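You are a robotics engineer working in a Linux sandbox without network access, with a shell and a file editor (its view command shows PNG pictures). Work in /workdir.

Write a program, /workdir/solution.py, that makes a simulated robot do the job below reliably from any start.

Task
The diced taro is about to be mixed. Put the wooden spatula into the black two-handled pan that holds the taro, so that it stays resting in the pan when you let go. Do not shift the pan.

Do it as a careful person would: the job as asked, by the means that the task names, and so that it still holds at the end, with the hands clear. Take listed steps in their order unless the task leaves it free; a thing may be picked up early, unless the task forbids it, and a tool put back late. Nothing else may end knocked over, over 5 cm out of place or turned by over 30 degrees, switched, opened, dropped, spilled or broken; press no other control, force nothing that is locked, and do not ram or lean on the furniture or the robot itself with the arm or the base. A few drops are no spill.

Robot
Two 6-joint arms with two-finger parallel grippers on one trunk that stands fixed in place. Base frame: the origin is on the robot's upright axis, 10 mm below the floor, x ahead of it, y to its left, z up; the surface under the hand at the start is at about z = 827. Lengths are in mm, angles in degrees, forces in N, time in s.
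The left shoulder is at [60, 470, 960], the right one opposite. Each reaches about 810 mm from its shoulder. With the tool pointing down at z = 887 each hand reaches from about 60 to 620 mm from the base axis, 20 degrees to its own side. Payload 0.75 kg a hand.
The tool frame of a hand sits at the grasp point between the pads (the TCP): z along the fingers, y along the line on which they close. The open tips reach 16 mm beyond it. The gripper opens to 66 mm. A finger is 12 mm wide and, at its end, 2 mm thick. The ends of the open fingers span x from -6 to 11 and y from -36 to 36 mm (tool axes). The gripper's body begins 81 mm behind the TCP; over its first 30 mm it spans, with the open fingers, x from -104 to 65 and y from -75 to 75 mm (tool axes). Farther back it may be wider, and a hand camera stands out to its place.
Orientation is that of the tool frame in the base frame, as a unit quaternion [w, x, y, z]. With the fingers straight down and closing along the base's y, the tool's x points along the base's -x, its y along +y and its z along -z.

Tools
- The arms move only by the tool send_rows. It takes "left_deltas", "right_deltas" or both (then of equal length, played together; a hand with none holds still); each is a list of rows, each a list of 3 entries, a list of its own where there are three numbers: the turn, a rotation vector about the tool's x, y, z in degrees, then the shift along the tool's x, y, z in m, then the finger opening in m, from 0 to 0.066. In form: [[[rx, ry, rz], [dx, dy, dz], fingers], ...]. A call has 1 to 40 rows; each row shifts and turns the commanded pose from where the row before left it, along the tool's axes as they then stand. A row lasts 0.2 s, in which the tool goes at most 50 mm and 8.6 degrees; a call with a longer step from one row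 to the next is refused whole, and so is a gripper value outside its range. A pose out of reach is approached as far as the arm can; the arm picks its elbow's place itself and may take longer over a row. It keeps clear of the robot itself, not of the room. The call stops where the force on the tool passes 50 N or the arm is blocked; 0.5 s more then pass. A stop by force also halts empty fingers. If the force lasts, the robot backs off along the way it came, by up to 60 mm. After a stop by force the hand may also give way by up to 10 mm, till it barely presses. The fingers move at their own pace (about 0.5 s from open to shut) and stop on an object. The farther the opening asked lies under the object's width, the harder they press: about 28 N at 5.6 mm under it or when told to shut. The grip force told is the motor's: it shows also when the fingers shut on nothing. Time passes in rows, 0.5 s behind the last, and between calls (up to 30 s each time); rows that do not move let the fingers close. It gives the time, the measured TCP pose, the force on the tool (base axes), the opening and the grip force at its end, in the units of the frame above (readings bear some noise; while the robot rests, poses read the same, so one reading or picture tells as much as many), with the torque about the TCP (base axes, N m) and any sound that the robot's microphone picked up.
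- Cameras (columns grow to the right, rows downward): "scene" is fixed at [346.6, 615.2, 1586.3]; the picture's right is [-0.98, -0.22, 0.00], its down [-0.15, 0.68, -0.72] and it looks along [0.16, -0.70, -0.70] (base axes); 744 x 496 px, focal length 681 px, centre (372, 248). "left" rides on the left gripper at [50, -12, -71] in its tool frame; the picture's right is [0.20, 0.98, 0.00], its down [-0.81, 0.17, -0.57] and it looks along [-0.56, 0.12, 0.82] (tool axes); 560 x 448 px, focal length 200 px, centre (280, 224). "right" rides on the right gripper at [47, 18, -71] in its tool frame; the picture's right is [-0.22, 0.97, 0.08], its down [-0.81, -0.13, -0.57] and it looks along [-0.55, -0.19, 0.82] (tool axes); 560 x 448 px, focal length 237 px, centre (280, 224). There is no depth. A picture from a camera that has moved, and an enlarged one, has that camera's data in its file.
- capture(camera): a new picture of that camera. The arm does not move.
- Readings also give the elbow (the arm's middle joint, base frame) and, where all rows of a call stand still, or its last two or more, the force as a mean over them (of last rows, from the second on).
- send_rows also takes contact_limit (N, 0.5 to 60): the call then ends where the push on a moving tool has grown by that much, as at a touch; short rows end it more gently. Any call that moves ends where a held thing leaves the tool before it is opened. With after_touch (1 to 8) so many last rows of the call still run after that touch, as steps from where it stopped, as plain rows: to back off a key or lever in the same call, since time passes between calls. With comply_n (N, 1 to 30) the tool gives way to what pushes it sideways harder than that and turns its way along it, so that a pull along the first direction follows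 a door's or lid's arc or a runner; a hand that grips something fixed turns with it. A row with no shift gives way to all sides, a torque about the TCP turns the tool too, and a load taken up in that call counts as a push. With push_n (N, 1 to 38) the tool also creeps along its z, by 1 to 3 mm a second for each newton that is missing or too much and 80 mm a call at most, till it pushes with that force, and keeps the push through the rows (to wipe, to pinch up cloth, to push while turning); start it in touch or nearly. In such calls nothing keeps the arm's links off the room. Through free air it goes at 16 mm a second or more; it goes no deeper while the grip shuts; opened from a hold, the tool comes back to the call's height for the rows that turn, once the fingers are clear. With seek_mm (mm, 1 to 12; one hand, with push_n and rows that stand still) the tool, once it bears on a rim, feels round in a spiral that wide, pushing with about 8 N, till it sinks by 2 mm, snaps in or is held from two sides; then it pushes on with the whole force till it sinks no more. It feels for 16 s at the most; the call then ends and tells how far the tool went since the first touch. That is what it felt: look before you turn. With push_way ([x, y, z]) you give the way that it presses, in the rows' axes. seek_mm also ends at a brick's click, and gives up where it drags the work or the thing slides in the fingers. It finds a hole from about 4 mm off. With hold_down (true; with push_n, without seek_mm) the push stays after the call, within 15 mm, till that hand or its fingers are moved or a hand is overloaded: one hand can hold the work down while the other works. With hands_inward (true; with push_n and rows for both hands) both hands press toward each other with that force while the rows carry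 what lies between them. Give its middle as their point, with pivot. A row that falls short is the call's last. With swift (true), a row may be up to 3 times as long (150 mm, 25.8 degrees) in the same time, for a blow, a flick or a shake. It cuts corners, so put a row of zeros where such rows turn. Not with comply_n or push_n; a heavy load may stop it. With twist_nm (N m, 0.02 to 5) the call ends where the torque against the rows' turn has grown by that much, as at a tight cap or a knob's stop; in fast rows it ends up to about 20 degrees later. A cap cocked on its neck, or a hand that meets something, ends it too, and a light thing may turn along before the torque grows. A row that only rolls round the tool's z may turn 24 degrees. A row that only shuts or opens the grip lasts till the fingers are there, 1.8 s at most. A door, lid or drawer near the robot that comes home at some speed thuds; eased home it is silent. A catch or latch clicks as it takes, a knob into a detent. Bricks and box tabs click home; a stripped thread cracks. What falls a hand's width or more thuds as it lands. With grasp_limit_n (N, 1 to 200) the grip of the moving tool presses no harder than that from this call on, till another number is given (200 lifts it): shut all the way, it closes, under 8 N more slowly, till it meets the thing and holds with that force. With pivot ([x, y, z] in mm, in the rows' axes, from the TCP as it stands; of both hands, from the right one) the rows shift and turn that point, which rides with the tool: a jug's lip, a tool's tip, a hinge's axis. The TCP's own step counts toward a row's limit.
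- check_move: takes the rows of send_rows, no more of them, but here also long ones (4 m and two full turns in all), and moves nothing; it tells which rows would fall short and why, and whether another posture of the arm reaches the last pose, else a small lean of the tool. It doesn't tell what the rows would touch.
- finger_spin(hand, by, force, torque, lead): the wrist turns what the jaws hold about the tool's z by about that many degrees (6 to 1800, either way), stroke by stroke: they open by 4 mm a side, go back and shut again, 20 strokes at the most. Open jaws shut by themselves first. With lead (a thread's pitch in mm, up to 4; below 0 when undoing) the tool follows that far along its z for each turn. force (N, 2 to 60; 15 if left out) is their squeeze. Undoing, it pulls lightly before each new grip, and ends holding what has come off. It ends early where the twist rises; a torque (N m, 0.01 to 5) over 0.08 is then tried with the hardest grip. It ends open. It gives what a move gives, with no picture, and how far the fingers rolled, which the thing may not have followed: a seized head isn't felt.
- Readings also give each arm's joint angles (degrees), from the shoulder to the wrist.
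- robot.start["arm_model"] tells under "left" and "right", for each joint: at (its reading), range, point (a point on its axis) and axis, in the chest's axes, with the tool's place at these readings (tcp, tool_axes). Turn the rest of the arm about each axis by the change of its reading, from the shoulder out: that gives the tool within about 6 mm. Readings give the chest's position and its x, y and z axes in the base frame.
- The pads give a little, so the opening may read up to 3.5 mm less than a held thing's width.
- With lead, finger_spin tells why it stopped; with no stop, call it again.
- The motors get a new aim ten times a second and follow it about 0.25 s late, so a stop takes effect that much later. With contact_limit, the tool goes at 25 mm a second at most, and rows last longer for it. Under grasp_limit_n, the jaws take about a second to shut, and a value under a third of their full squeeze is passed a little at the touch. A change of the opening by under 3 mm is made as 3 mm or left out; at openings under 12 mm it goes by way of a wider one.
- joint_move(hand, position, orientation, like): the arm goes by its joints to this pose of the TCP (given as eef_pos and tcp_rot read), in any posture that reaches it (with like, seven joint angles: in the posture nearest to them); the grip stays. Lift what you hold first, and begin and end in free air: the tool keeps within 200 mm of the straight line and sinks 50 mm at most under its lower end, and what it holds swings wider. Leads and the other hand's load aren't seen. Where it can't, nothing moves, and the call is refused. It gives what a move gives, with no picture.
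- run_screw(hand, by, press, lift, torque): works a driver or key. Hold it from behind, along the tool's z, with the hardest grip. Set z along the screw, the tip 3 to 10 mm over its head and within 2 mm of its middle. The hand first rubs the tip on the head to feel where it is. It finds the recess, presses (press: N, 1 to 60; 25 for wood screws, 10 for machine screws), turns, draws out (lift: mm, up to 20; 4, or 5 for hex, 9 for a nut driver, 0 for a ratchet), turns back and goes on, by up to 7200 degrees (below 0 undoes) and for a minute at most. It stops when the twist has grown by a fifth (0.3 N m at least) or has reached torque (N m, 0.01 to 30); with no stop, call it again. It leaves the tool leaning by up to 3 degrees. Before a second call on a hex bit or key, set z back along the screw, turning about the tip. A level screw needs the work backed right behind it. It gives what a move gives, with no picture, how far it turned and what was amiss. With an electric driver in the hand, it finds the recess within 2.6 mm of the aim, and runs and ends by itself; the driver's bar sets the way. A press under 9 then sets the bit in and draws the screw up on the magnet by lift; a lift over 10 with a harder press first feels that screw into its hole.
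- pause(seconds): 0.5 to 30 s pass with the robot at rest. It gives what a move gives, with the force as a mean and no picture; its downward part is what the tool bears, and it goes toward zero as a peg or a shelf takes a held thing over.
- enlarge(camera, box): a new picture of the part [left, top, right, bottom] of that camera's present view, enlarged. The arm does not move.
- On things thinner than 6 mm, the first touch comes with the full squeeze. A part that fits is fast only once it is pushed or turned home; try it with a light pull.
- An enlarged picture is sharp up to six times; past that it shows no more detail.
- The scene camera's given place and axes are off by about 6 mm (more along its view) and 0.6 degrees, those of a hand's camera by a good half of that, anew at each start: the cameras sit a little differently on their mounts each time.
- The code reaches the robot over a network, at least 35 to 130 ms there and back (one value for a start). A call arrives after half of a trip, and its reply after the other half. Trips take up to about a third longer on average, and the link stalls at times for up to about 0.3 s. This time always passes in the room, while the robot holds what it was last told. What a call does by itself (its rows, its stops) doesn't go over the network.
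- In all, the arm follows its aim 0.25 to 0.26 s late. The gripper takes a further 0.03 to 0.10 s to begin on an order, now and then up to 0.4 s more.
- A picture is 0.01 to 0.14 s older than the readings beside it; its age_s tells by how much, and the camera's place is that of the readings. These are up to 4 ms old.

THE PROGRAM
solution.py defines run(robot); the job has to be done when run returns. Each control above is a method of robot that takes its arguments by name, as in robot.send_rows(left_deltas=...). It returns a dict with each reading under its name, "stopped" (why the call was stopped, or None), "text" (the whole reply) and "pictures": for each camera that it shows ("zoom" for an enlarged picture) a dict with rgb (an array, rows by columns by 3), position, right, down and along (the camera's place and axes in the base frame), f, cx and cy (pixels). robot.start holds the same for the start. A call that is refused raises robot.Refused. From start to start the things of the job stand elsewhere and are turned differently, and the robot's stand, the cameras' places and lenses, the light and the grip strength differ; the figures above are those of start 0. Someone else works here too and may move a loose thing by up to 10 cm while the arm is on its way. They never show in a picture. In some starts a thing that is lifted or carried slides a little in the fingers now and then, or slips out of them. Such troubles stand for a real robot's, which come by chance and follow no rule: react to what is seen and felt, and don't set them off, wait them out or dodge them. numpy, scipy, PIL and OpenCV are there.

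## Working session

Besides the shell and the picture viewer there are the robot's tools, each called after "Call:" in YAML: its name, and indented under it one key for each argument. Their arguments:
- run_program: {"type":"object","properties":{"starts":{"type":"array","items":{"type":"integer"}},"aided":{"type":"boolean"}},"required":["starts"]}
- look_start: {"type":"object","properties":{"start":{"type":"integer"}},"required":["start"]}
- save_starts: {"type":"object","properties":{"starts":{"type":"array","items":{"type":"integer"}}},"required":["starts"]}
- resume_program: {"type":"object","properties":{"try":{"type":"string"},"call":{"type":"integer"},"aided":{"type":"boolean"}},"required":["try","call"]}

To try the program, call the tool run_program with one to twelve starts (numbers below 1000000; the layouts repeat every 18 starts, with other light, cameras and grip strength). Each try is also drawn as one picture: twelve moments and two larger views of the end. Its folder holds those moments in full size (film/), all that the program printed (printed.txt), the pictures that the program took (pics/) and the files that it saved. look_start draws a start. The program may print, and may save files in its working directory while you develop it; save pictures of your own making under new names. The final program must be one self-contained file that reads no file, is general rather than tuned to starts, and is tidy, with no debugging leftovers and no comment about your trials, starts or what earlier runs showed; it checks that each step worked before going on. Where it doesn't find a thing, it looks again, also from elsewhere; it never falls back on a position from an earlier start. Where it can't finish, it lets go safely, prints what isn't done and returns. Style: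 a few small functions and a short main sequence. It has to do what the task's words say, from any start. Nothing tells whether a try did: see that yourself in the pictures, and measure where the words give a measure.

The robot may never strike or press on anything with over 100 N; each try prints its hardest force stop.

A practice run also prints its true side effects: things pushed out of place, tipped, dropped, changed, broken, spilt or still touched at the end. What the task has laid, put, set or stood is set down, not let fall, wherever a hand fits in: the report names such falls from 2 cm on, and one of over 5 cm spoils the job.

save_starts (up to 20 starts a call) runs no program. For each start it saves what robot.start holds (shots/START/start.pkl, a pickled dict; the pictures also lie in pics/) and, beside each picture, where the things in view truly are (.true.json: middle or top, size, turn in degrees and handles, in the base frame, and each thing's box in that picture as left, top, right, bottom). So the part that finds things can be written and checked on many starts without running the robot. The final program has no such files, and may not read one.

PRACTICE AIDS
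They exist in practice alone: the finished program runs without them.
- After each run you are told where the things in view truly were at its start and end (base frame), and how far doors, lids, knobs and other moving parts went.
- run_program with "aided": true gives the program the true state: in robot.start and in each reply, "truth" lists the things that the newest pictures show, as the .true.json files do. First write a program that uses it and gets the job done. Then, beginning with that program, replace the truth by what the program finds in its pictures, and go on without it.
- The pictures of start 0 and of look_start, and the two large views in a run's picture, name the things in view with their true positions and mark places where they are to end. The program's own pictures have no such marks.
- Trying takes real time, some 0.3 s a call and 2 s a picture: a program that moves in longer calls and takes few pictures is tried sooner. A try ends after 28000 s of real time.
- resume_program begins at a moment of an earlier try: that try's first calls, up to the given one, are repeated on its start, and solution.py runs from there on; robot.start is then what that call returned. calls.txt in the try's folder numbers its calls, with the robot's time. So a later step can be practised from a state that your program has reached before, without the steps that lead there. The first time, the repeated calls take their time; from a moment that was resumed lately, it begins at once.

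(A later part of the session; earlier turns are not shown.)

View /workdir/my/sheet0.png

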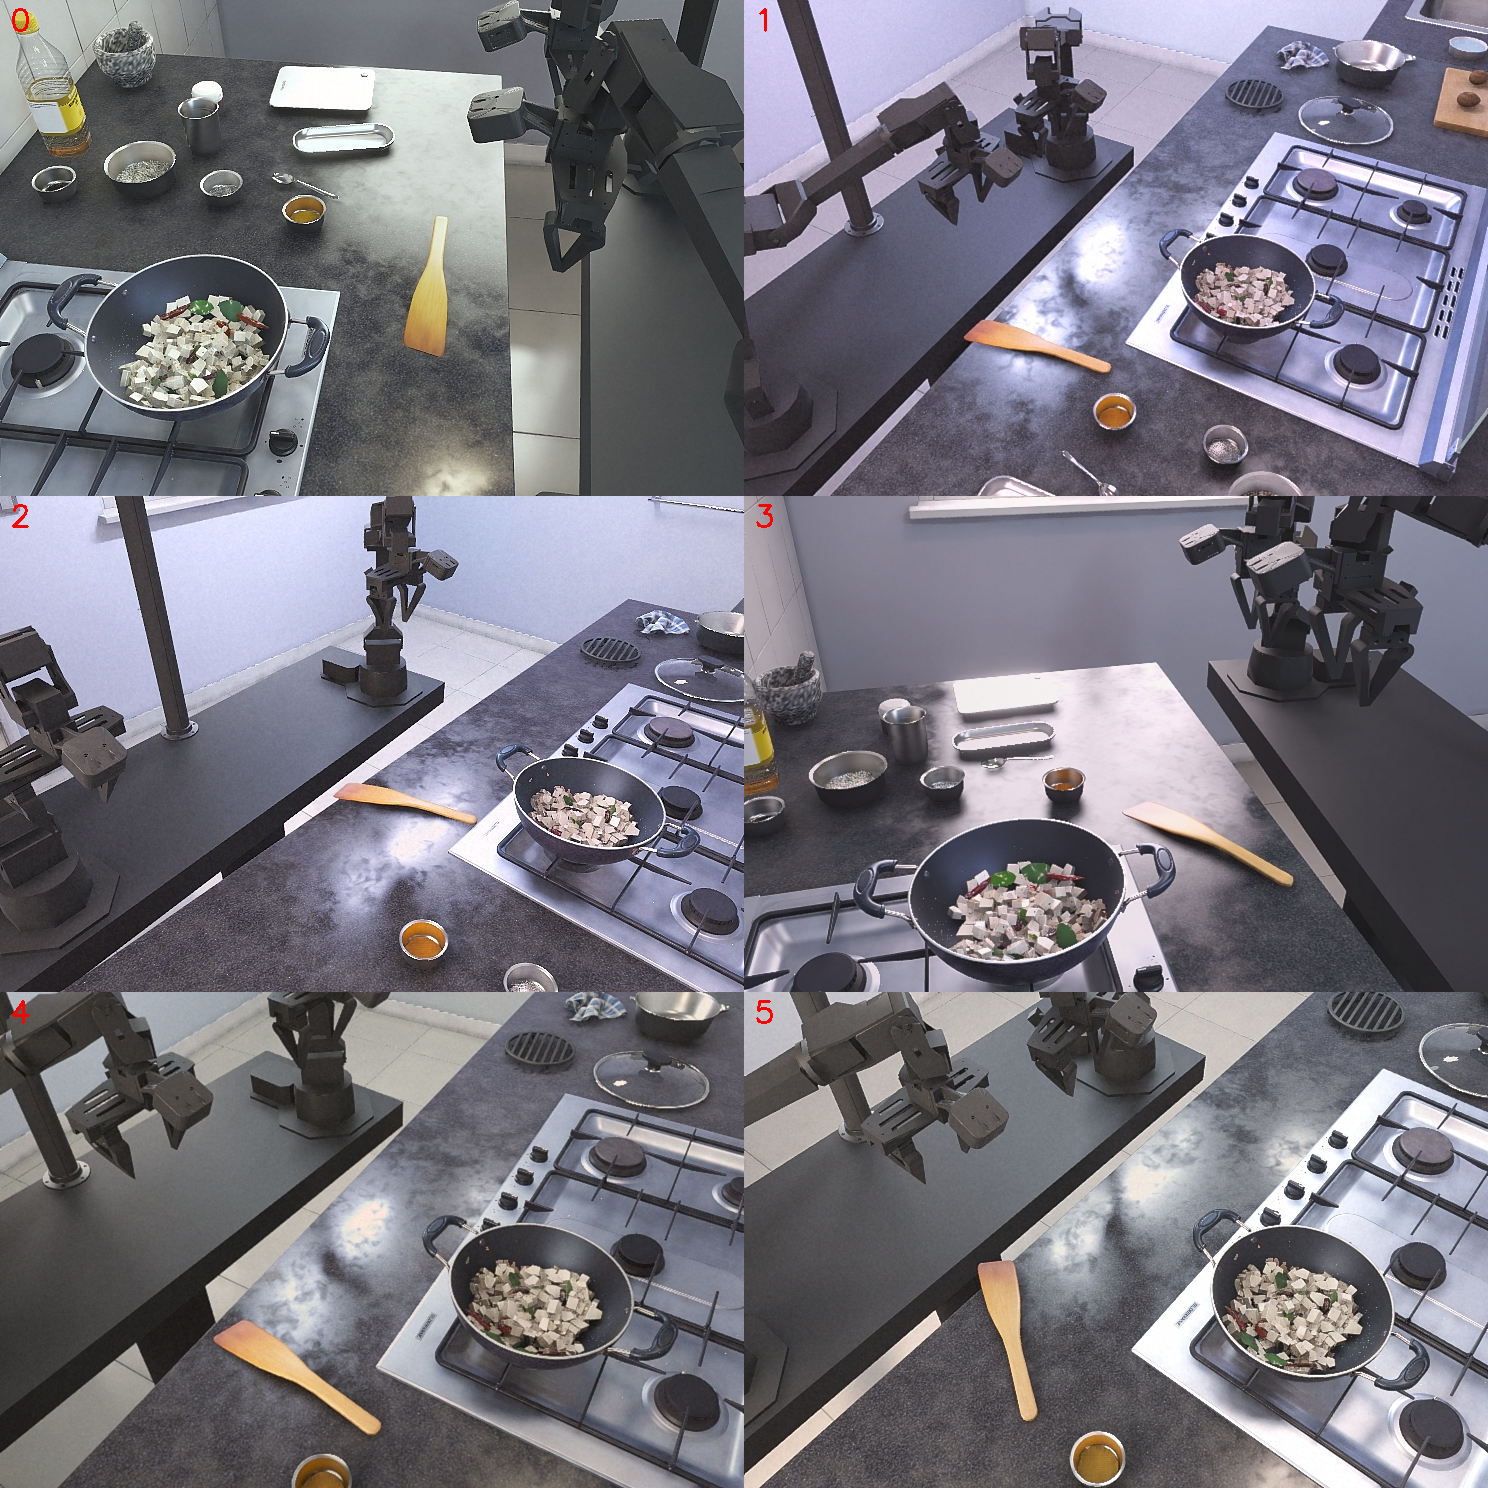

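View /workdir/my/sheet1.png

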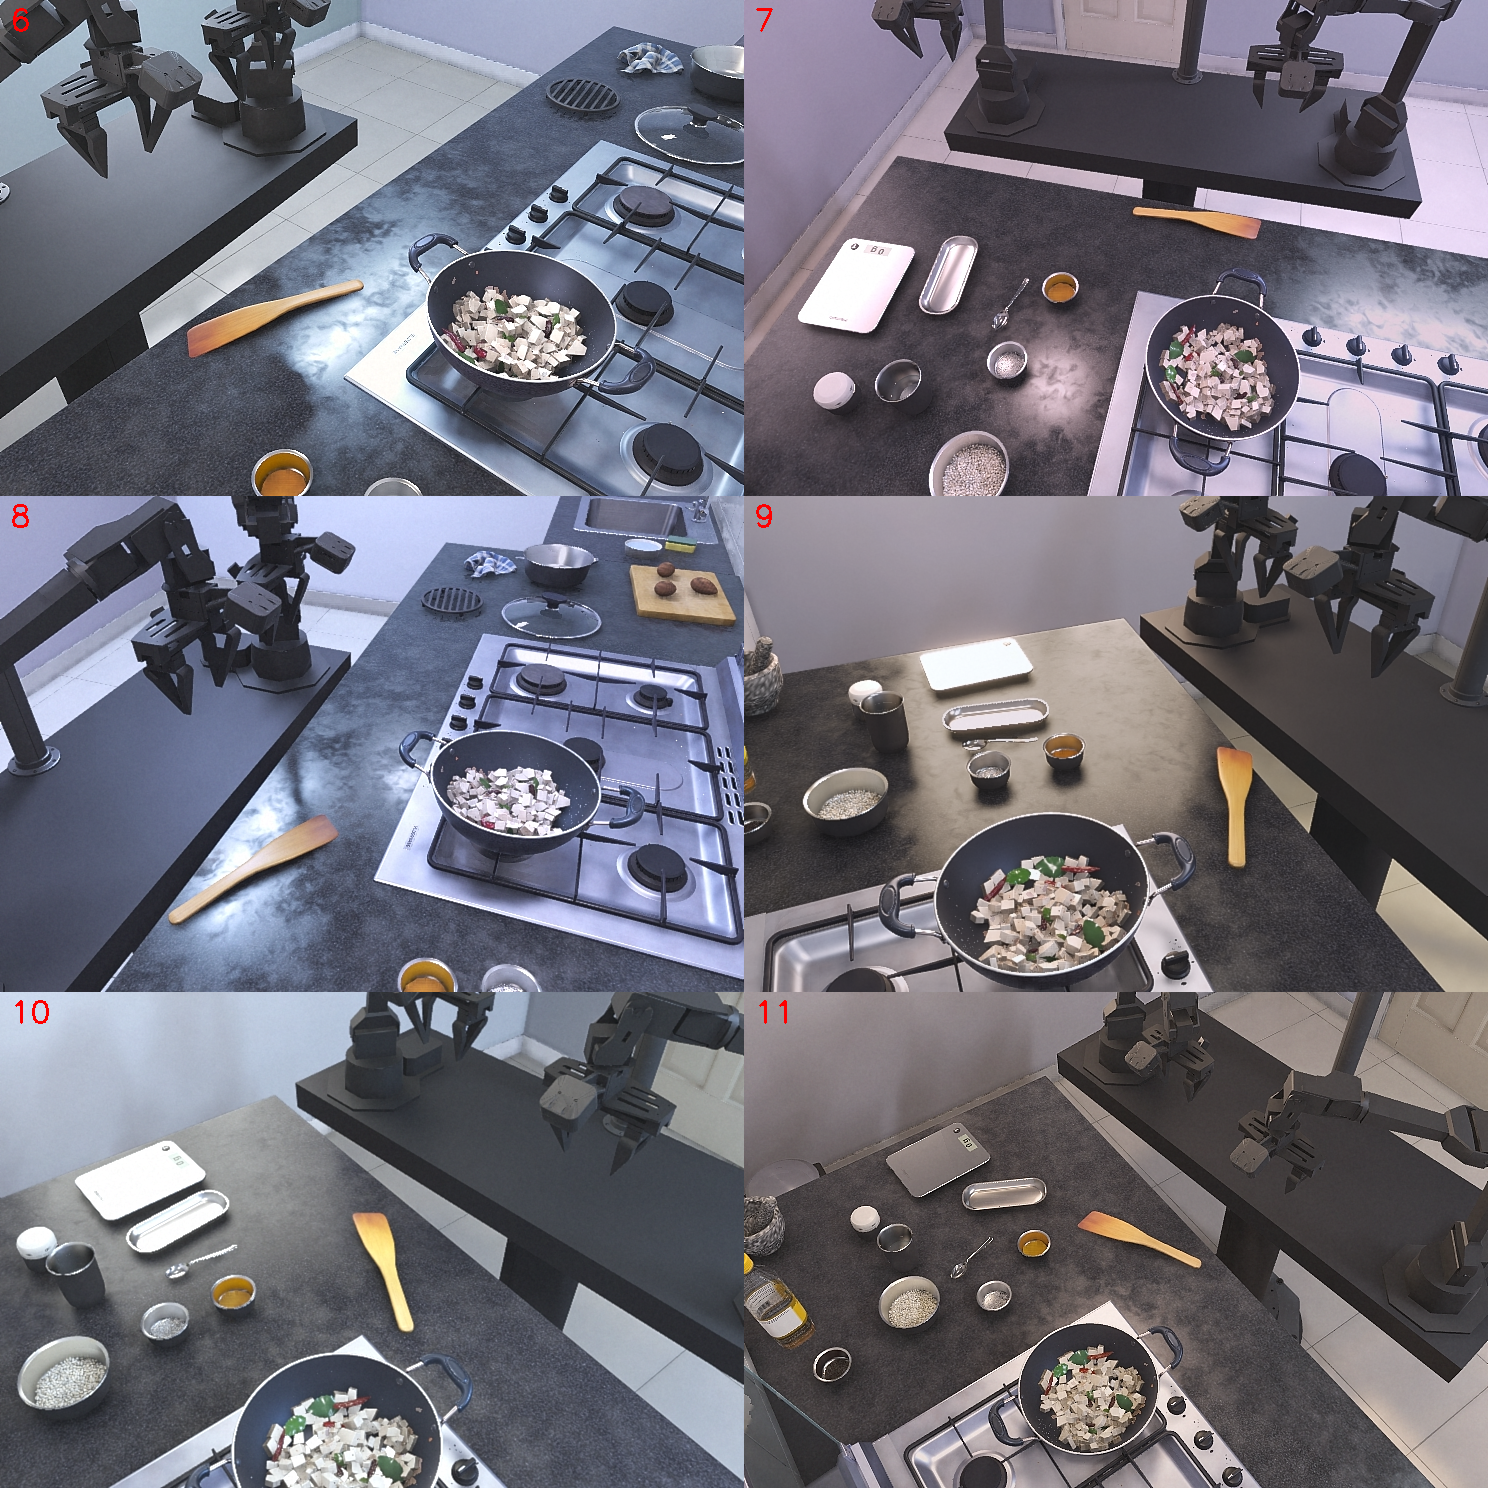

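View /workdir/my/sheet2.png

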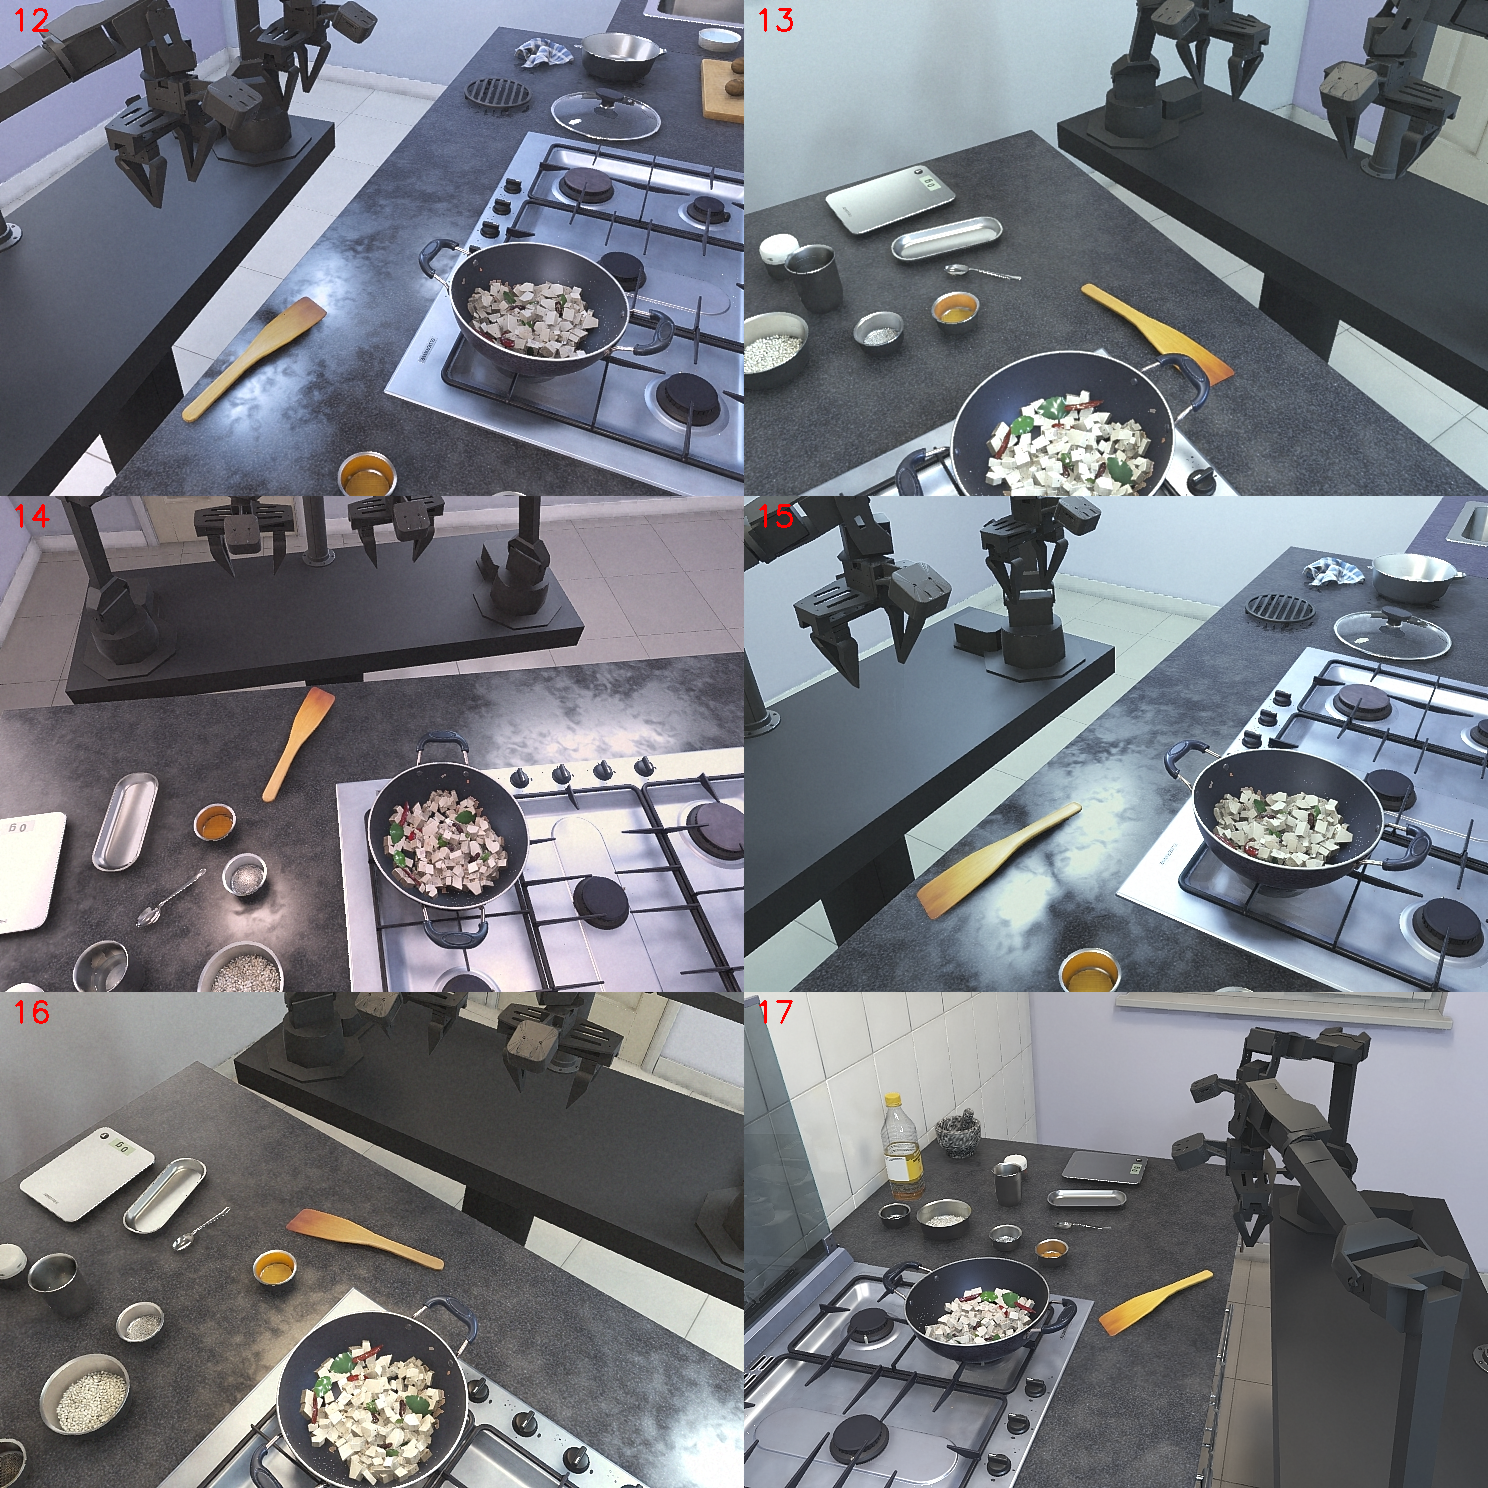

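```bash
cd /workdir && python3 -c "
import pickle, json, numpy as np, cv2
np.set_printoptions(precision=2,suppress=True,linewidth=200)
for i in range(20):
    s=pickle.load(open(f'shots/{i}/start.pkl','rb'))
    p=s['pictures']
    print(i,s['left_eef_pos'],s['left_tcp_rot'],s['right_eef_pos'],s['chest position'],p['scene']['position'],p['scene']['f'],p['left']['f'],p['right']['f'], s['arm_model']['left']['point'][1])
ims=[]
for i in (1,2,3,5,7,13):
    ims.append(np.vstack([cv2.putText(cv2.imread(f'shots/{i}/pics/000_{c}.png'),str(i)+c,(10,30),0,1,(0,0,255),2) for c in ('left','right')]))
cv2.imwrite('my/hands.png',cv2.resize(np.vstack([np.hstack(ims[:3]),np.hstack(ims[3:])]),None,fx=.8,fy=.8,interpolation=cv2.INTER_AREA))
"
```

```text
0 [269.6, 108.4, 1134.1] [-0.004, 0.0, 1.0, 0.006] [271.1, -102.3, 1134.4] [0.1, 0.0, 959.9] [ 346.6  615.2 1586.3] 681.4 200.2 236.7 [60.0, 470.0, 0.0]
1 [267.3, 114.6, 1153.9] [-0.003, 0.0, 1.0, 0.004] [262.5, -124.3, 1153.0] [-0.0, -0.1, 960.0] [ 909.5 -761.1 1843.7] 681.4 213.1 219.9 [60.0, 470.0, 0.0]
2 [299.8, 190.6, 1178.7] [-0.003, -0.001, 1.0, 0.004] [300.0, -470.5, 1157.3] [0.0, 0.0, 960.1] [ 900.1 -686.  1597.7] 591.4 214.8 195.7 [60.0, 470.0, 0.0]
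3 [287.9, 207.5, 1152.0] [-0.003, 0.001, 1.0, 0.004] [287.8, -41.7, 1119.1] [-0.0, -0.1, 959.9] [ 628.2  801.  1429.5] 681.4 220.9 201.1 [60.0, 470.0, 0.0]
4 [302.3, 185.7, 1171.1] [-0.002, 0.0, 1.0, 0.004] [276.6, -88.8, 1142.1] [-0.0, 0.2, 960.0] [ 874.6 -433.7 1612. ] 639.5 190.0 231.8 [60.0, 470.0, 0.0]
5 [271.1, 104.3, 1141.3] [-0.003, 0.001, 1.0, 0.006] [262.4, -123.3, 1140.8] [-0.2, -0.1, 960.0] [ 792.4 -426.1 1714.7] 670.9 225.9 221.8 [60.0, 470.0, 0.0]
6 [295.8, 195.7, 1111.7] [-0.004, 0.001, 1.0, 0.005] [288.3, -37.4, 1110.3] [0.0, 0.0, 960.0] [ 888.2 -459.  1511.7] 681.4 200.6 190.4 [60.0, 470.0, 0.0]
7 [298.1, 191.7, 1141.2] [-0.004, 0.0, 1.0, 0.004] [300.2, -470.1, 1157.2] [0.1, -0.2, 960.1] [1089.7   61.2 1697.6] 489.7 202.2 203.8 [60.0, 470.0, 0.0]
8 [272.9, 100.5, 1147.0] [-0.003, 0.001, 1.0, 0.005] [272.4, -100.9, 1147.2] [-0.0, -0.1, 959.9] [ 683.2 -638.7 1544.6] 616.4 207.6 193.2 [60.0, 470.0, 0.0]
9 [306.5, 179.3, 1136.2] [-0.003, 0.0, 1.0, 0.002] [282.9, -67.2, 1135.0] [0.0, -0.0, 960.1] [ 896.   711.1 1534.6] 681.4 207.8 204.6 [60.0, 470.0, 0.0]
10 [312.6, 167.7, 1122.2] [-0.005, 0.001, 1.0, 0.005] [266.0, -117.1, 1144.9] [0.1, -0.1, 959.9] [ 975.4  450.6 1624.7] 662.6 204.1 214.0 [60.0, 470.0, 0.0]
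11 [305.6, 180.8, 1113.9] [-0.003, 0.0, 1.0, 0.004] [272.4, -100.3, 1113.4] [0.0, 0.1, 960.1] [1020.5  582.7 2011.5] 681.4 217.2 238.2 [60.0, 470.0, 0.0]
12 [310.7, 169.7, 1114.8] [-0.004, 0.0, 1.0, 0.004] [273.9, -95.2, 1113.8] [0.0, -0.0, 960.0] [ 725.1 -649.3 1529.2] 676.2 229.6 190.6 [60.0, 470.0, 0.0]
13 [286.4, 209.8, 1137.0] [-0.004, 0.0, 1.0, 0.004] [285.0, -55.4, 1139.0] [-0.1, -0.0, 960.0] [ 998.6  559.4 1546.7] 681.4 214.3 195.3 [60.0, 470.0, 0.0]
14 [270.7, 106.4, 1153.0] [-0.003, 0.0, 1.0, 0.005] [255.7, -137.6, 1152.3] [-0.0, 0.1, 960.0] [1050.1  -73.5 1709.8] 524.9 190.6 196.1 [60.0, 470.0, 0.0]
15 [284.5, 211.5, 1124.0] [-0.004, 0.0, 1.0, 0.004] [281.8, -70.5, 1123.1] [0.0, 0.1, 960.1] [ 883.7 -525.5 1502.1] 681.4 199.7 229.8 [60.0, 470.0, 0.0]
16 [273.7, 97.1, 1122.6] [-0.004, 0.0, 1.0, 0.006] [271.1, -102.9, 1122.8] [-0.1, 0.1, 960.1] [ 968.6  267.1 1653.9] 617.8 196.4 192.2 [60.0, 470.0, 0.0]
17 [265.3, 118.8, 1130.2] [-0.001, -0.001, 1.0, 0.005] [260.0, -129.1, 1130.5] [0.1, -0.2, 960.0] [ 297.7  991.1 1651.5] 681.4 199.5 224.1 [60.0, 470.0, 0.0]
18 [258.1, 134.0, 1135.3] [-0.003, 0.0, 1.0, 0.005] [269.5, -107.4, 1134.4] [-0.0, 0.0, 960.0] [ 803.1 -628.9 1492.8] 602.4 238.9 215.2 [60.0, 470.0, 0.0]
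19 [302.4, 186.2, 1153.7] [-0.003, 0.0, 1.0, 0.003] [274.5, -95.3, 1152.6] [-0.0, -0.0, 960.2] [ 736.2 -453.9 1707.8] 681.4 210.1 240.0 [60.0, 470.0, 0.0]
```

View /workdir/my/hands.png

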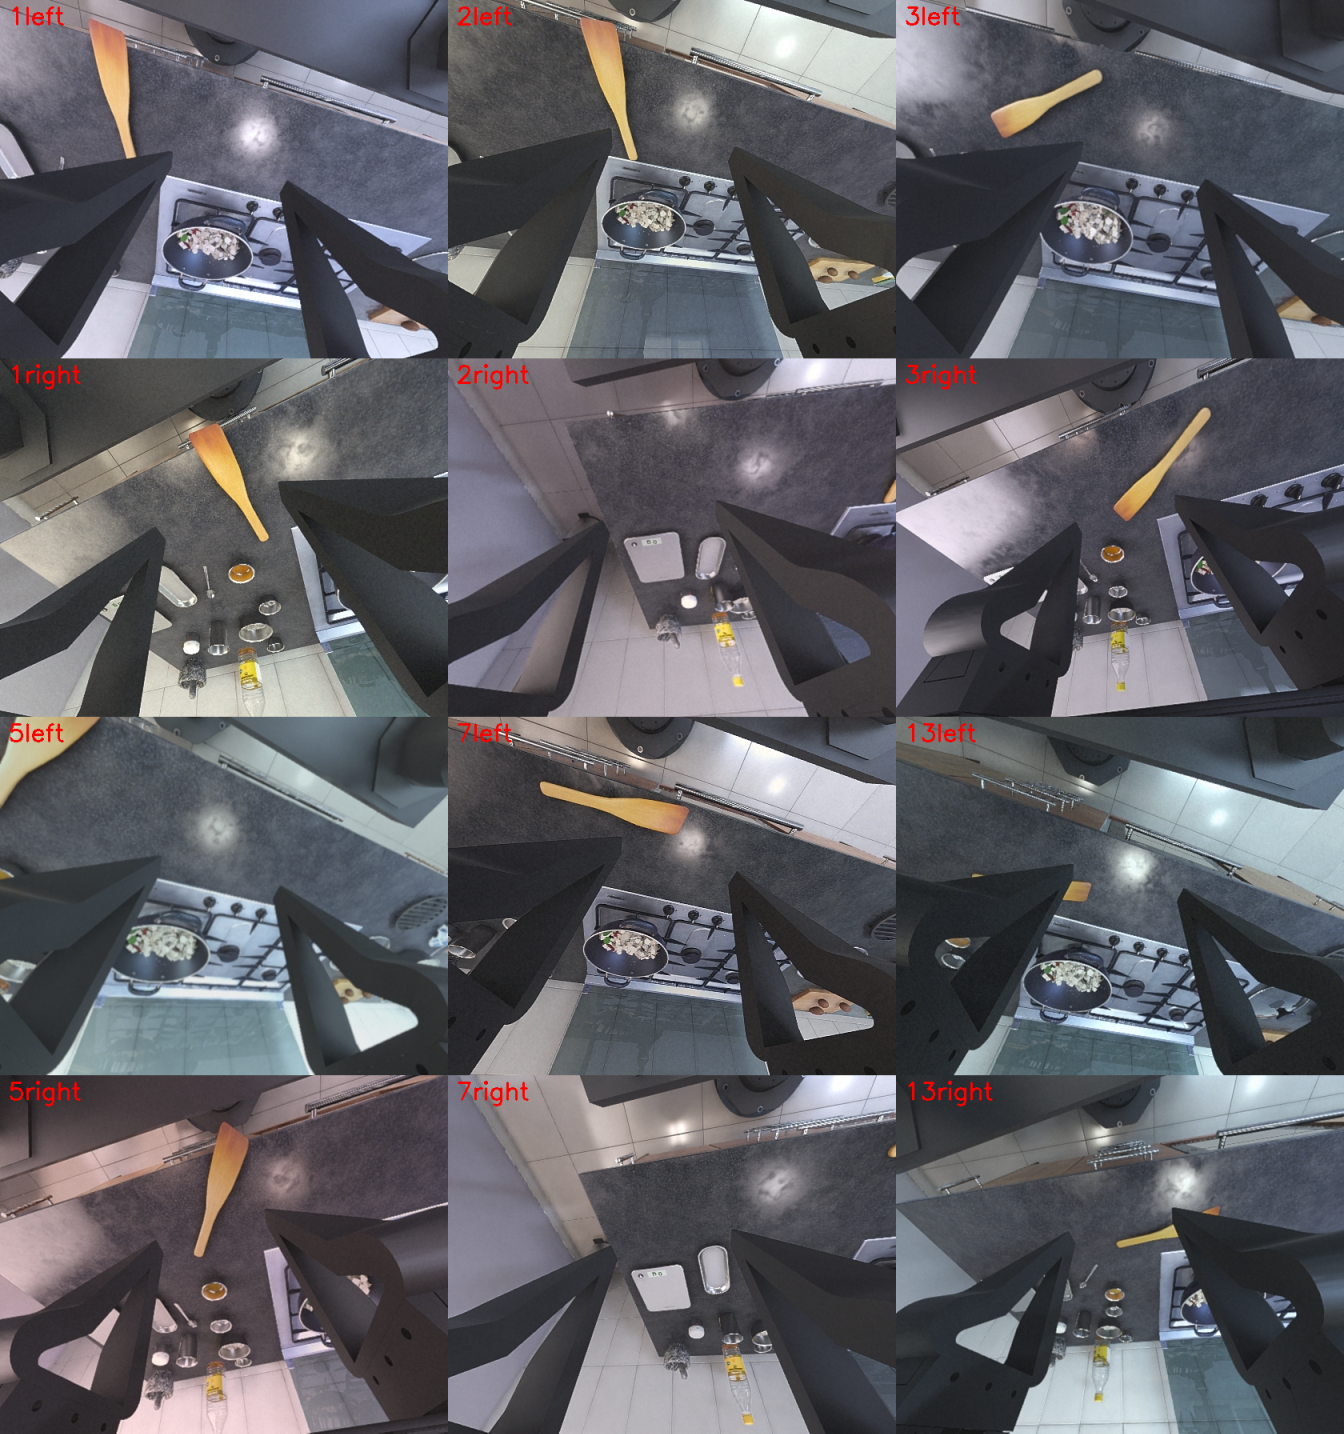

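```bash
cd /workdir && cat > solution.py <<'EOF'
import numpy as np, pickle
from scipy.spatial.transform import Rotation as Rot
np.set_printoptions(precision=1,suppress=True,linewidth=200)
UP=np.array([0,0,1.])
LOG=[]
def pose(r,h):
    w,x,y,z=r[h+'_tcp_rot']
    return np.array(r[h+'_eef_pos'],float),Rot.from_quat([x,y,z,w]).as_matrix()
def frame(yaw,lean):
    return (Rot.from_euler('z',yaw,degrees=True)*Rot.from_euler('y',180-lean,degrees=True)).as_matrix()
def thing(r,n):
    t=r.get('truth')
    if isinstance(t,dict): t=t.get('things',[])
    for a in t or []:
        if n in a['name']: return a
class Arm:
    def __init__(s,robot,h):
        s.robot,s.h=robot,h; s.r=robot.start; s.p,s.R=pose(s.r,h); s.g=66
    def go(s,p,R,g=None,step=30,turn=7,tag='',**kw):
        if g is not None: s.g=g
        rv=Rot.from_matrix(s.R.T@R).as_rotvec(degrees=True); d=np.array(p)-s.p
        n=int(max(1,np.ceil(np.linalg.norm(d)/step),np.ceil(np.linalg.norm(rv)/turn)))
        rows=[];Q=s.R
        for i in range(n):
            rows.append([(rv/n).tolist(),(Q.T@d/n/1000).tolist(),s.g/1000]); Q=Q@Rot.from_rotvec(rv/n,degrees=True).as_matrix()
        s.r=s.robot.send_rows(**{s.h+'_deltas':rows},**kw); s.p,s.R=np.array(p,float),R
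        q,Q=pose(s.r,s.h)
        t=thing(s.r,'spatula')
        print(tag,s.r['clock'],'cmd',s.p,'err',q-s.p,Rot.from_matrix(Q@R.T).as_rotvec(degrees=True),'F',s.r[s.h+'_ft_force'],'w',s.r[s.h+'_grip_width'],s.r[s.h+'_grasp_force'],s.r['stopped'],list(s.r['pictures']), t and (t['centre'],t['yaw'],t['tilt'],t['foot_top_z'],t['handles']))
        return s.r
def run(robot):
    sp=thing(robot.start,'spatula'); pan=thing(robot.start,'kadai')
    print(robot.start['truth'])
    a=Arm(robot,'left')
    yaw=sp['yaw'];u=np.array([np.cos(np.radians(yaw)),np.sin(np.radians(yaw)),0])
    g=np.array(sp['centre'])-95*u; g[2]=sp['foot_top_z'][0]+16
    R=frame(yaw,35)
    a.go(a.p,a.R,tag='still');a.go(a.p,a.R,tag='still')
    print(a.r['text'])
    a.go(g+150*UP,R,tag='above'); robot.capture(camera='left')
    a.go(a.p,a.R,tag='still');a.go(a.p,a.R,tag='still')
    a.go(g+50*UP,R,tag='near'); robot.capture(camera='left');robot.capture(camera='scene')
    a.go(g+25*UP,R,50,tag='near')
    for z in range(22,-12,-3):
        a.go(g+z*UP,R,tag='down')
    a.go(g+2*UP,R,tag='up'); robot.capture(camera='left')
    a.go(a.p,R,0,tag='shut')
    a.go(g+30*UP,R,step=10,tag='lift')
    a.go(g+220*UP,R,tag='lift'); r=robot.capture(camera='left');r=robot.capture(camera='scene');print(thing(r,'spatula'))
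    c=np.array(pan['centre']);c[2]=pan['foot_top_z'][1]-6
    d=c[:2]-[60,470];yaw=np.degrees(np.arctan2(d[1],d[0]))-15;u=np.array([np.cos(np.radians(yaw)),np.sin(np.radians(yaw)),0])
    R=frame(yaw,15)
    p=c-160*u+25*UP
    a.go(p+110*UP,R,tag='over'); r=robot.capture(camera='left');r=robot.capture(camera='right');r=robot.capture(camera='scene');print(thing(r,'spatula'))
    for z in (60,40,30,20,10,5,0):
        a.go(p+z*UP,R,step=10,tag='lower');r=robot.capture(camera='scene');print(thing(r,'spatula'),thing(r,'kadai'))
    r=robot.capture(camera='left');r=robot.capture(camera='right')
    a.go(a.p,R,45,tag='open');r=robot.capture(camera='scene');print(thing(r,'spatula'))
    a.go(a.p-80*R[:,2],R,tag='away');r=robot.capture(camera='scene');print(thing(r,'spatula'))
    robot.pause(seconds=3);r=robot.capture(camera='left');print(thing(r,'spatula'))
EOF
```

```text
(no output)
```

Call:
run_program:
  starts: [11]
  aided: true

```text
start 11: the program ran to its end; ended at 43 s after 55 calls; force stops 0; side effects: none; picture: runs/002_start11/film.png
truly, at the start (base frame, mm): wooden spatula middle [412.0, -27.0, 814.0], turned -69.0 degrees; black kadai pan middle [736.0, 188.0, 881.0], turned -97.0 degrees; front right burner knob middle [618.0, 293.0, 821.0], turned to 0.0 degrees (shut 0.0, open 180.0); steel cup of turmeric middle [598.0, -157.0, 823.0], turned -104.0 degrees
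truly, at the end (base frame, mm): wooden spatula middle [677.0, 231.0, 900.0], turned -34.0 degrees; black kadai pan middle [736.0, 187.0, 881.0], turned -95.0 degrees; front right burner knob middle [618.0, 293.0, 821.0], turned to 0.0 degrees (shut 0.0, open 180.0); back right burner knob middle [628.0, 371.0, 821.0], turned to 0.0 degrees (shut 0.0, open 180.0); middle burner knob middle [637.0, 449.0, 821.0], turned to 0.0 degrees (shut 0.0, open 180.0); right pan support middle [847.0, 171.0, 823.0], turned -97.0 degrees; centre burner cap middle [865.0, 418.0, 817.0], turned -97.0 degrees; middle pan support middle [877.0, 421.0, 823.0], turned -97.0 degrees; medium burner cap middle [960.0, 161.0, 817.0], turned -97.0 degrees; steel cup of turmeric middle [598.0, -157.0, 823.0], turned -104.0 degrees
truly, parts that move: front right burner knob turns from 0 (shut) to 180 (open) degrees: 0 at the start, 0 to 0 on the way, 0 at the end; top drawer slides from 0 (shut) to 441 (open) mm: 0 at the start, 0 to 0 on the way, 0 at the end; back right burner knob turns from 0 (shut) to 180 (open) degrees: 0 at the start, 0 to 0 on the way, 0 at the end; second drawer slides from 0 (shut) to 441 (open) mm: 0 at the start, 0 to 0 on the way, 0 at the end; third drawer slides from 0 (shut) to 441 (open) mm: 0 at the start, 0 to 0 on the way, 0 at the end; middle burner knob turns from 0 (shut) to 180 (open) degrees: 0 at the start, 0 to 0 on the way, 0 at the end
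, 950.0], [[629.0, 269.0, 922.0]])
{'name': 'wooden spatula', 'centre': [677.0, 234.0, 903.0], 'size': [283.0, 57.0, 16.0], 'yaw': -36.0, 'tilt': 16, 'foot_top_z': [856.0, 950.0], 'handles': [[629.0, 269.0, 922.0]]} {'name': 'black kadai pan', 'centre': [736.0, 188.0, 881.0], 'size': [245.0, 355.0, 91.0], 'yaw': -97.0, 'tilt': 0, 'foot_top_z': [835.0, 926.0], 'handles': [[899.0, 148.0, 922.0], [573.0, 228.0, 921.0]]}
lower 34.8 cmd [609.3 285.7 950. ] err [ -0.2  -1.4 -17.3] [-0.1  2.   0.2] F [26.0, -8.1, 3.6] w 20.9 33.3 None [] ([678.0, 234.0, 900.0], -36.0, 15, [856.0, 945.0], [[629.0, 269.0, 919.0]])
{'name': 'wooden spatula', 'centre': [678.0, 234.0, 901.0], 'size': [283.0, 57.0, 16.0], 'yaw': -36.0, 'tilt': 15, 'foot_top_z': [856.0, 945.0], 'handles': [[629.0, 269.0, 919.0]]} {'name': 'black kadai pan', 'centre': [736.0, 188.0, 881.0], 'size': [245.0, 355.0, 91.0], 'yaw': -97.0, 'tilt': 0, 'foot_top_z': [835.0, 926.0], 'handles': [[899.0, 148.0, 922.0], [573.0, 228.0, 921.0]]}
lower 35.8 cmd [609.3 285.7 945. ] err [  0.1  -1.8 -13. ] [-0.1  1.5  0.3] F [25.1, -7.0, 5.1] w 20.9 32.7 None [] ([679.0, 234.0, 901.0], -35.0, 14, [858.0, 944.0], [[629.0, 269.0, 918.0]])
{'name': 'wooden spatula', 'centre': [679.0, 234.0, 901.0], 'size': [283.0, 57.0, 16.0], 'yaw': -35.0, 'tilt': 14, 'foot_top_z': [858.0, 944.0], 'handles': [[629.0, 269.0, 918.0]]} {'name': 'black kadai pan', 'centre': [736.0, 188.0, 881.0], 'size': [245.0, 355.0, 91.0], 'yaw': -97.0, 'tilt': 0, 'foot_top_z': [835.0, 926.0], 'handles': [[899.0, 148.0, 922.0], [573.0, 228.0, 921.0]]}
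open 37.3 cmd [609.3 285.7 945. ] err [  0.5  -1.2 -12.8] [-0.1  1.5  0.3] F [19.7, -4.8, 2.8] w 44.9 0.0 None [] ([677.0, 231.0, 900.0], -34.0, 14, [857.0, 944.0], [[627.0, 265.0, 918.0]])
{'name': 'wooden spatula', 'centre': [677.0, 231.0, 900.0], 'size': [283.0, 57.0, 16.0], 'yaw': -34.0, 'tilt': 14, 'foot_top_z': [857.0, 944.0], 'handles': [[627.0, 265.0, 918.0]]}
away 38.7 cmd [ 592.9  298.4 1022.3] err [  0.9  -3.3 -24.2] [0.2 2.4 0. ] F [0.9, -1.5, -7.8] w 44.9 0.0 None [] ([677.0, 231.0, 900.0], -34.0, 14, [857.0, 943.0], [[627.0, 265.0, 918.0]])
{'name': 'wooden spatula', 'centre': [677.0, 231.0, 900.0], 'size': [283.0, 57.0, 16.0], 'yaw': -34.0, 'tilt': 14, 'foot_top_z': [857.0, 943.0], 'handles': [[627.0, 265.0, 918.0]]}
{'name': 'wooden spatula', 'centre': [677.0, 231.0, 900.0], 'size': [283.0, 57.0, 16.0], 'yaw': -34.0, 'tilt': 14, 'foot_top_z': [857.0, 943.0], 'handles': [[627.0, 265.0, 918.0]]}
```

```bash
cd /workdir && ls runs/002_start11 runs/002_start11/pics; grep -v "^{'name" runs/002_start11/printed.txt | cut -c1-260
```

```text
runs/002_start11:
calls.txt
film
film.png
pics
printed.txt
solution.py

runs/002_start11/pics:
000_left.json
000_left.png
000_right.json
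000_right.png
000_scene.json
000_scene.png
004_left.json
004_left.png
009_left.json
009_left.png
010_scene.json
010_scene.png
027_left.json
027_left.png
032_left.json
032_left.png
033_scene.json
033_scene.png
035_left.json
035_left.png
036_right.json
036_right.png
037_scene.json
037_scene.png
039_scene.json
039_scene.png
041_scene.json
041_scene.png
043_scene.json
043_scene.png
045_scene.json
045_scene.png
047_scene.json
047_scene.png
049_scene.json
049_scene.png
051_scene.json
051_scene.png
052_left.json
052_left.png
053_right.json
053_right.png
055_scene.json
055_scene.png
057_scene.json
057_scene.png
059_left.json
059_left.png
[{'name': 'wooden spatula', 'centre': [412.0, -27.0, 814.0], 'size': [283.0, 57.0, 16.0], 'yaw': -69.0, 'tilt': 0, 'foot_top_z': [806.0, 822.0], 'handles': [[389.0, 32.0, 817.0]]}, {'name': 'black kadai pan', 'centre': [736.0, 188.0, 881.0], 'size': [245.0, 35
still 0.8 cmd [ 305.6  180.8 1113.9] err [0.2 0.1 0. ] [ 0.1 -0.  -0. ] F [-2.7, 3.8, -4.8] w 66.0 0.1 None [] ([412.0, -27.0, 814.0], -69.0, 0, [806.0, 822.0], [[389.0, 32.0, 817.0]])
still 1.7 cmd [ 305.6  180.8 1113.9] err [0.2 0.1 0. ] [ 0.1 -0.  -0. ] F [-3.1, 4.2, -4.9] w 66.0 0.1 None [] ([412.0, -27.0, 814.0], -69.0, 0, [806.0, 822.0], [[389.0, 32.0, 817.0]])
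clock: 1.7
left_eef_pos: [305.8, 180.9, 1113.9]
left_tcp_rot: [-0.003, 0.0, 1.0, 0.005]
left_ft_force: [-3.1, 4.2, -4.9]
left_mean force: [-3.02, 3.88, -4.89]
left_wrist_torque: [-0.36, -0.14, -0.05]
left_grip_width: 66.0
left_grasp_force: 0.1
left_joint angles: [49.7, 5.5, 0.0, 72.9, -0.1, 102.4, 49.6]
left_elbow: [116.8, 402.8, 1253.0]
right_eef_pos: [272.2, -100.2, 1113.5]
right_tcp_rot: [-0.004, 0.001, 1.0, -0.005]
right_ft_force: [-4.1, -6.2, -5.2]
right_mean force: [-4.26, -5.88, -5.4]
right_wrist_torque: [0.19, -0.23, -0.03]
right_grip_width: 66.0
right_grasp_force: 0.1
right_joint angles: [60.1, 16.1, 0.0, 58.2, 0.1, 106.5, 60.1]
right_elbow: [130.0, -348.0, 1232.2]
left joints allow a turn about the tool's z of: [220.0, -120.0]
chest position: [0.0, 0.1, 960.1]
chest axes: [[1.0, 0.0, 0.0], [0.0, 1.0, 0.0], [0.0, 0.0, 1.0]]
above 4.7 cmd [378.   61.7 972. ] err [ 0.2 -0.5  7.1] [-0.2 -0.3  0.2] F [1.7, -1.4, 6.0] w 66.0 0.0 None [] ([412.0, -27.0, 814.0], -69.0, 0, [806.0, 822.0], [[389.0, 32.0, 817.0]])
still 5.7 cmd [378.   61.7 972. ] err [ 0.4 -0.7  6.6] [-0.3 -0.3 -0. ] F [0.4, -1.3, 6.7] w 66.0 0.0 None [] ([412.0, -27.0, 814.0], -69.0, 0, [806.0, 822.0], [[389.0, 32.0, 817.0]])
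still 6.5 cmd [378.   61.7 972. ] err [ 0.4 -0.7  6.6] [-0.3 -0.3 -0. ] F [0.5, -1.7, 6.6] w 66.0 0.1 None [] ([412.0, -27.0, 814.0], -69.0, 0, [806.0, 822.0], [[389.0, 32.0, 817.0]])
near 8.0 cmd [378.   61.7 872. ] err [ 1.7 -2.   8.7] [-0.5 -0.3 -0.1] F [1.2, -1.4, 5.7] w 66.0 0.1 None [] ([412.0, -27.0, 814.0], -69.0, 0, [806.0, 822.0], [[389.0, 32.0, 817.0]])
near 9.1 cmd [378.   61.7 847. ] err [ 2.7 -2.8  7.9] [-0.4 -0.3 -0.2] F [2.7, -0.7, 6.3] w 49.9 0.1 None [] ([412.0, -27.0, 814.0], -69.0, 0, [806.0, 822.0], [[389.0, 32.0, 817.0]])
down 9.9 cmd [378.   61.7 844. ] err [ 2.8 -3.   7.2] [-0.5 -0.3 -0.1] F [2.7, -1.1, 6.0] w 49.9 0.1 None [] ([412.0, -27.0, 814.0], -69.0, 0, [806.0, 822.0], [[389.0, 32.0, 817.0]])
down 10.8 cmd [378.   61.7 841. ] err [ 2.8 -3.1  7.1] [-0.5 -0.3 -0.1] F [1.8, -1.1, 5.7] w 49.9 0.1 None [] ([412.0, -27.0, 814.0], -69.0, 0, [806.0, 822.0], [[389.0, 32.0, 817.0]])
down 11.6 cmd [378.   61.7 838. ] err [ 2.1 -2.3  6.7] [-0.4 -0.3 -0. ] F [2.7, -1.5, 5.5] w 49.9 0.1 None [] ([412.0, -27.0, 814.0], -69.0, 0, [806.0, 822.0], [[389.0, 32.0, 817.0]])
down 12.4 cmd [378.   61.7 835. ] err [ 2.1 -2.3  6.9] [-0.5 -0.3  0.1] F [2.3, -1.8, 6.4] w 49.9 0.0 None [] ([412.0, -27.0, 814.0], -69.0, 0, [806.0, 822.0], [[389.0, 32.0, 817.0]])
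down 13.3 cmd [378.   61.7 832. ] err [ 2.4 -2.5  6.9] [-0.5 -0.3  0.1] F [2.9, -1.4, 6.0] w 49.9 0.0 None [] ([412.0, -27.0, 814.0], -69.0, 0, [806.0, 822.0], [[389.0, 32.0, 817.0]])
down 14.1 cmd [378.   61.7 829. ] err [ 2.2 -2.8  6. ] [-0.5 -0.3 -0.1] F [1.9, -1.7, 6.0] w 49.9 0.0 None [] ([412.0, -27.0, 814.0], -69.0, 0, [806.0, 822.0], [[389.0, 32.0, 817.0]])
down 15.0 cmd [378.   61.7 826. ] err [ 2.2 -2.7  6. ] [-0.5 -0.3 -0.1] F [2.3, -1.4, 5.4] w 49.9 0.0 None [] ([412.0, -27.0, 814.0], -69.0, 0, [806.0, 822.0], [[389.0, 32.0, 817.0]])
down 15.8 cmd [378.   61.7 823. ] err [ 1.9 -2.8  6.9] [-0.5 -0.3 -0.3] F [2.3, -1.7, 4.5] w 49.9 0.0 None [] ([412.0, -27.0, 814.0], -69.0, 0, [806.0, 822.0], [[389.0, 32.0, 817.0]])
down 16.7 cmd [378.   61.7 820. ] err [ 1.8 -2.4  6.3] [-0.5 -0.2 -0.2] F [0.8, -0.4, 5.9] w 49.9 0.0 None [] ([412.0, -27.0, 814.0], -69.0, 0, [806.0, 822.0], [[389.0, 32.0, 817.0]])
down 17.5 cmd [378.   61.7 817. ] err [ 1.9 -3.2  7.7] [-0.5 -0.3 -0.1] F [0.4, 0.5, 6.4] w 49.9 0.1 None [] ([412.0, -27.0, 814.0], -69.0, 0, [806.0, 822.0], [[389.0, 32.0, 817.0]])
down 18.3 cmd [378.   61.7 814. ] err [ 2.7 -3.5 10.7] [-0.8 -0.4 -0.2] F [-0.9, 2.7, 10.3] w 49.9 0.3 None [] ([412.0, -27.0, 814.0], -69.0, 0, [806.0, 822.0], [[389.0, 32.0, 817.0]])
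down 19.2 cmd [378.   61.7 811. ] err [ 3.7 -4.3 13.7] [-1.1 -0.7 -0. ] F [-1.4, 4.1, 12.9] w 49.7 0.0 None [] ([412.0, -27.0, 814.0], -69.0, 0, [806.0, 822.0], [[389.0, 32.0, 817.0]])
up 20.0 cmd [378.   61.7 824. ] err [ 2.4 -2.9  0.5] [-0.1 -0.8 -0.4] F [1.8, -2.8, -1.3] w 50.2 0.3 None [] ([412.0, -27.0, 814.0], -69.0, 0, [806.0, 822.0], [[389.0, 32.0, 817.0]])
shut 21.2 cmd [378.   61.7 824. ] err [ 3.2 -1.6  0. ] [-0.1 -0.4  0.1] F [6.0, -4.4, 0.3] w 20.9 32.5 None [] ([418.0, -25.0, 815.0], -67.0, 0, [806.0, 823.0], [[393.0, 33.0, 817.0]])
lift 22.5 cmd [378.   61.7 852. ] err [ -1.9   3.5 -16.9] [1.5 1.1 0.1] F [3.0, -4.2, -9.6] w 20.9 33.0 None [] ([412.0, -20.0, 824.0], -67.0, 1, [814.0, 834.0], [[388.0, 38.0, 827.0]])
lift 24.5 cmd [ 378.    61.7 1042. ] err [  1.8  -1.4 -20.2] [1.6 1.3 0.2] F [1.5, -1.2, -8.1] w 20.9 32.8 None [] ([414.0, -26.0, 1012.0], -67.0, 1, [1001.0, 1022.0], [[390.0, 32.0, 1015.0]])
over 27.6 cmd [ 609.3  285.7 1055. ] err [-0.1 -2.3 -1.1] [-0.6  0.4 -0.2] F [-19.0, 4.2, -7.1] w 20.9 33.0 None [] ([678.0, 232.0, 1025.0], -37.0, 17, [975.0, 1075.0], [[630.0, 267.0, 1046.0]])
lower 29.7 cmd [ 609.3  285.7 1005. ] err [  1.4  -2.5 -22. ] [0.  2.6 0.1] F [31.6, -10.5, 5.7] w 20.9 33.3 None [] ([676.0, 234.0, 941.0], -36.0, 21, [882.0, 1000.0], [[629.0, 268.0, 966.0]])
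lower 30.9 cmd [609.3 285.7 985. ] err [  0.4  -1.8 -22.7] [0.  2.6 0.2] F [31.0, -9.6, 3.0] w 20.9 33.0 None [] ([675.0, 234.0, 920.0], -36.0, 21, [861.0, 979.0], [[629.0, 269.0, 945.0]])
lower 31.9 cmd [609.3 285.7 975. ] err [  0.7  -1.7 -20.4] [0.  2.3 0.2] F [28.1, -9.0, 3.6] w 20.9 33.1 None [] ([676.0, 234.0, 913.0], -36.0, 20, [856.0, 971.0], [[629.0, 269.0, 938.0]])
lower 32.9 cmd [609.3 285.7 965. ] err [  0.5  -1.8 -19.5] [-0.   2.2  0.2] F [27.4, -8.7, 3.6] w 20.9 32.7 None [] ([677.0, 234.0, 908.0], -36.0, 18, [855.0, 960.0], [[629.0, 269.0, 930.0]])
lower 33.9 cmd [609.3 285.7 955. ] err [ -0.1  -1.7 -17.8] [-0.1  2.   0.2] F [25.7, -8.4, 3.2] w 20.9 33.7 None [] ([677.0, 234.0, 903.0], -36.0, 16, [856.0, 950.0], [[629.0, 269.0, 922.0]])
lower 34.8 cmd [609.3 285.7 950. ] err [ -0.2  -1.4 -17.3] [-0.1  2.   0.2] F [26.0, -8.1, 3.6] w 20.9 33.3 None [] ([678.0, 234.0, 900.0], -36.0, 15, [856.0, 945.0], [[629.0, 269.0, 919.0]])
lower 35.8 cmd [609.3 285.7 945. ] err [  0.1  -1.8 -13. ] [-0.1  1.5  0.3] F [25.1, -7.0, 5.1] w 20.9 32.7 None [] ([679.0, 234.0, 901.0], -35.0, 14, [858.0, 944.0], [[629.0, 269.0, 918.0]])
open 37.3 cmd [609.3 285.7 945. ] err [  0.5  -1.2 -12.8] [-0.1  1.5  0.3] F [19.7, -4.8, 2.8] w 44.9 0.0 None [] ([677.0, 231.0, 900.0], -34.0, 14, [857.0, 944.0], [[627.0, 265.0, 918.0]])
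away 38.7 cmd [ 592.9  298.4 1022.3] err [  0.9  -3.3 -24.2] [0.2 2.4 0. ] F [0.9, -1.5, -7.8] w 44.9 0.0 None [] ([677.0, 231.0, 900.0], -34.0, 14, [857.0, 943.0], [[627.0, 265.0, 918.0]])
```

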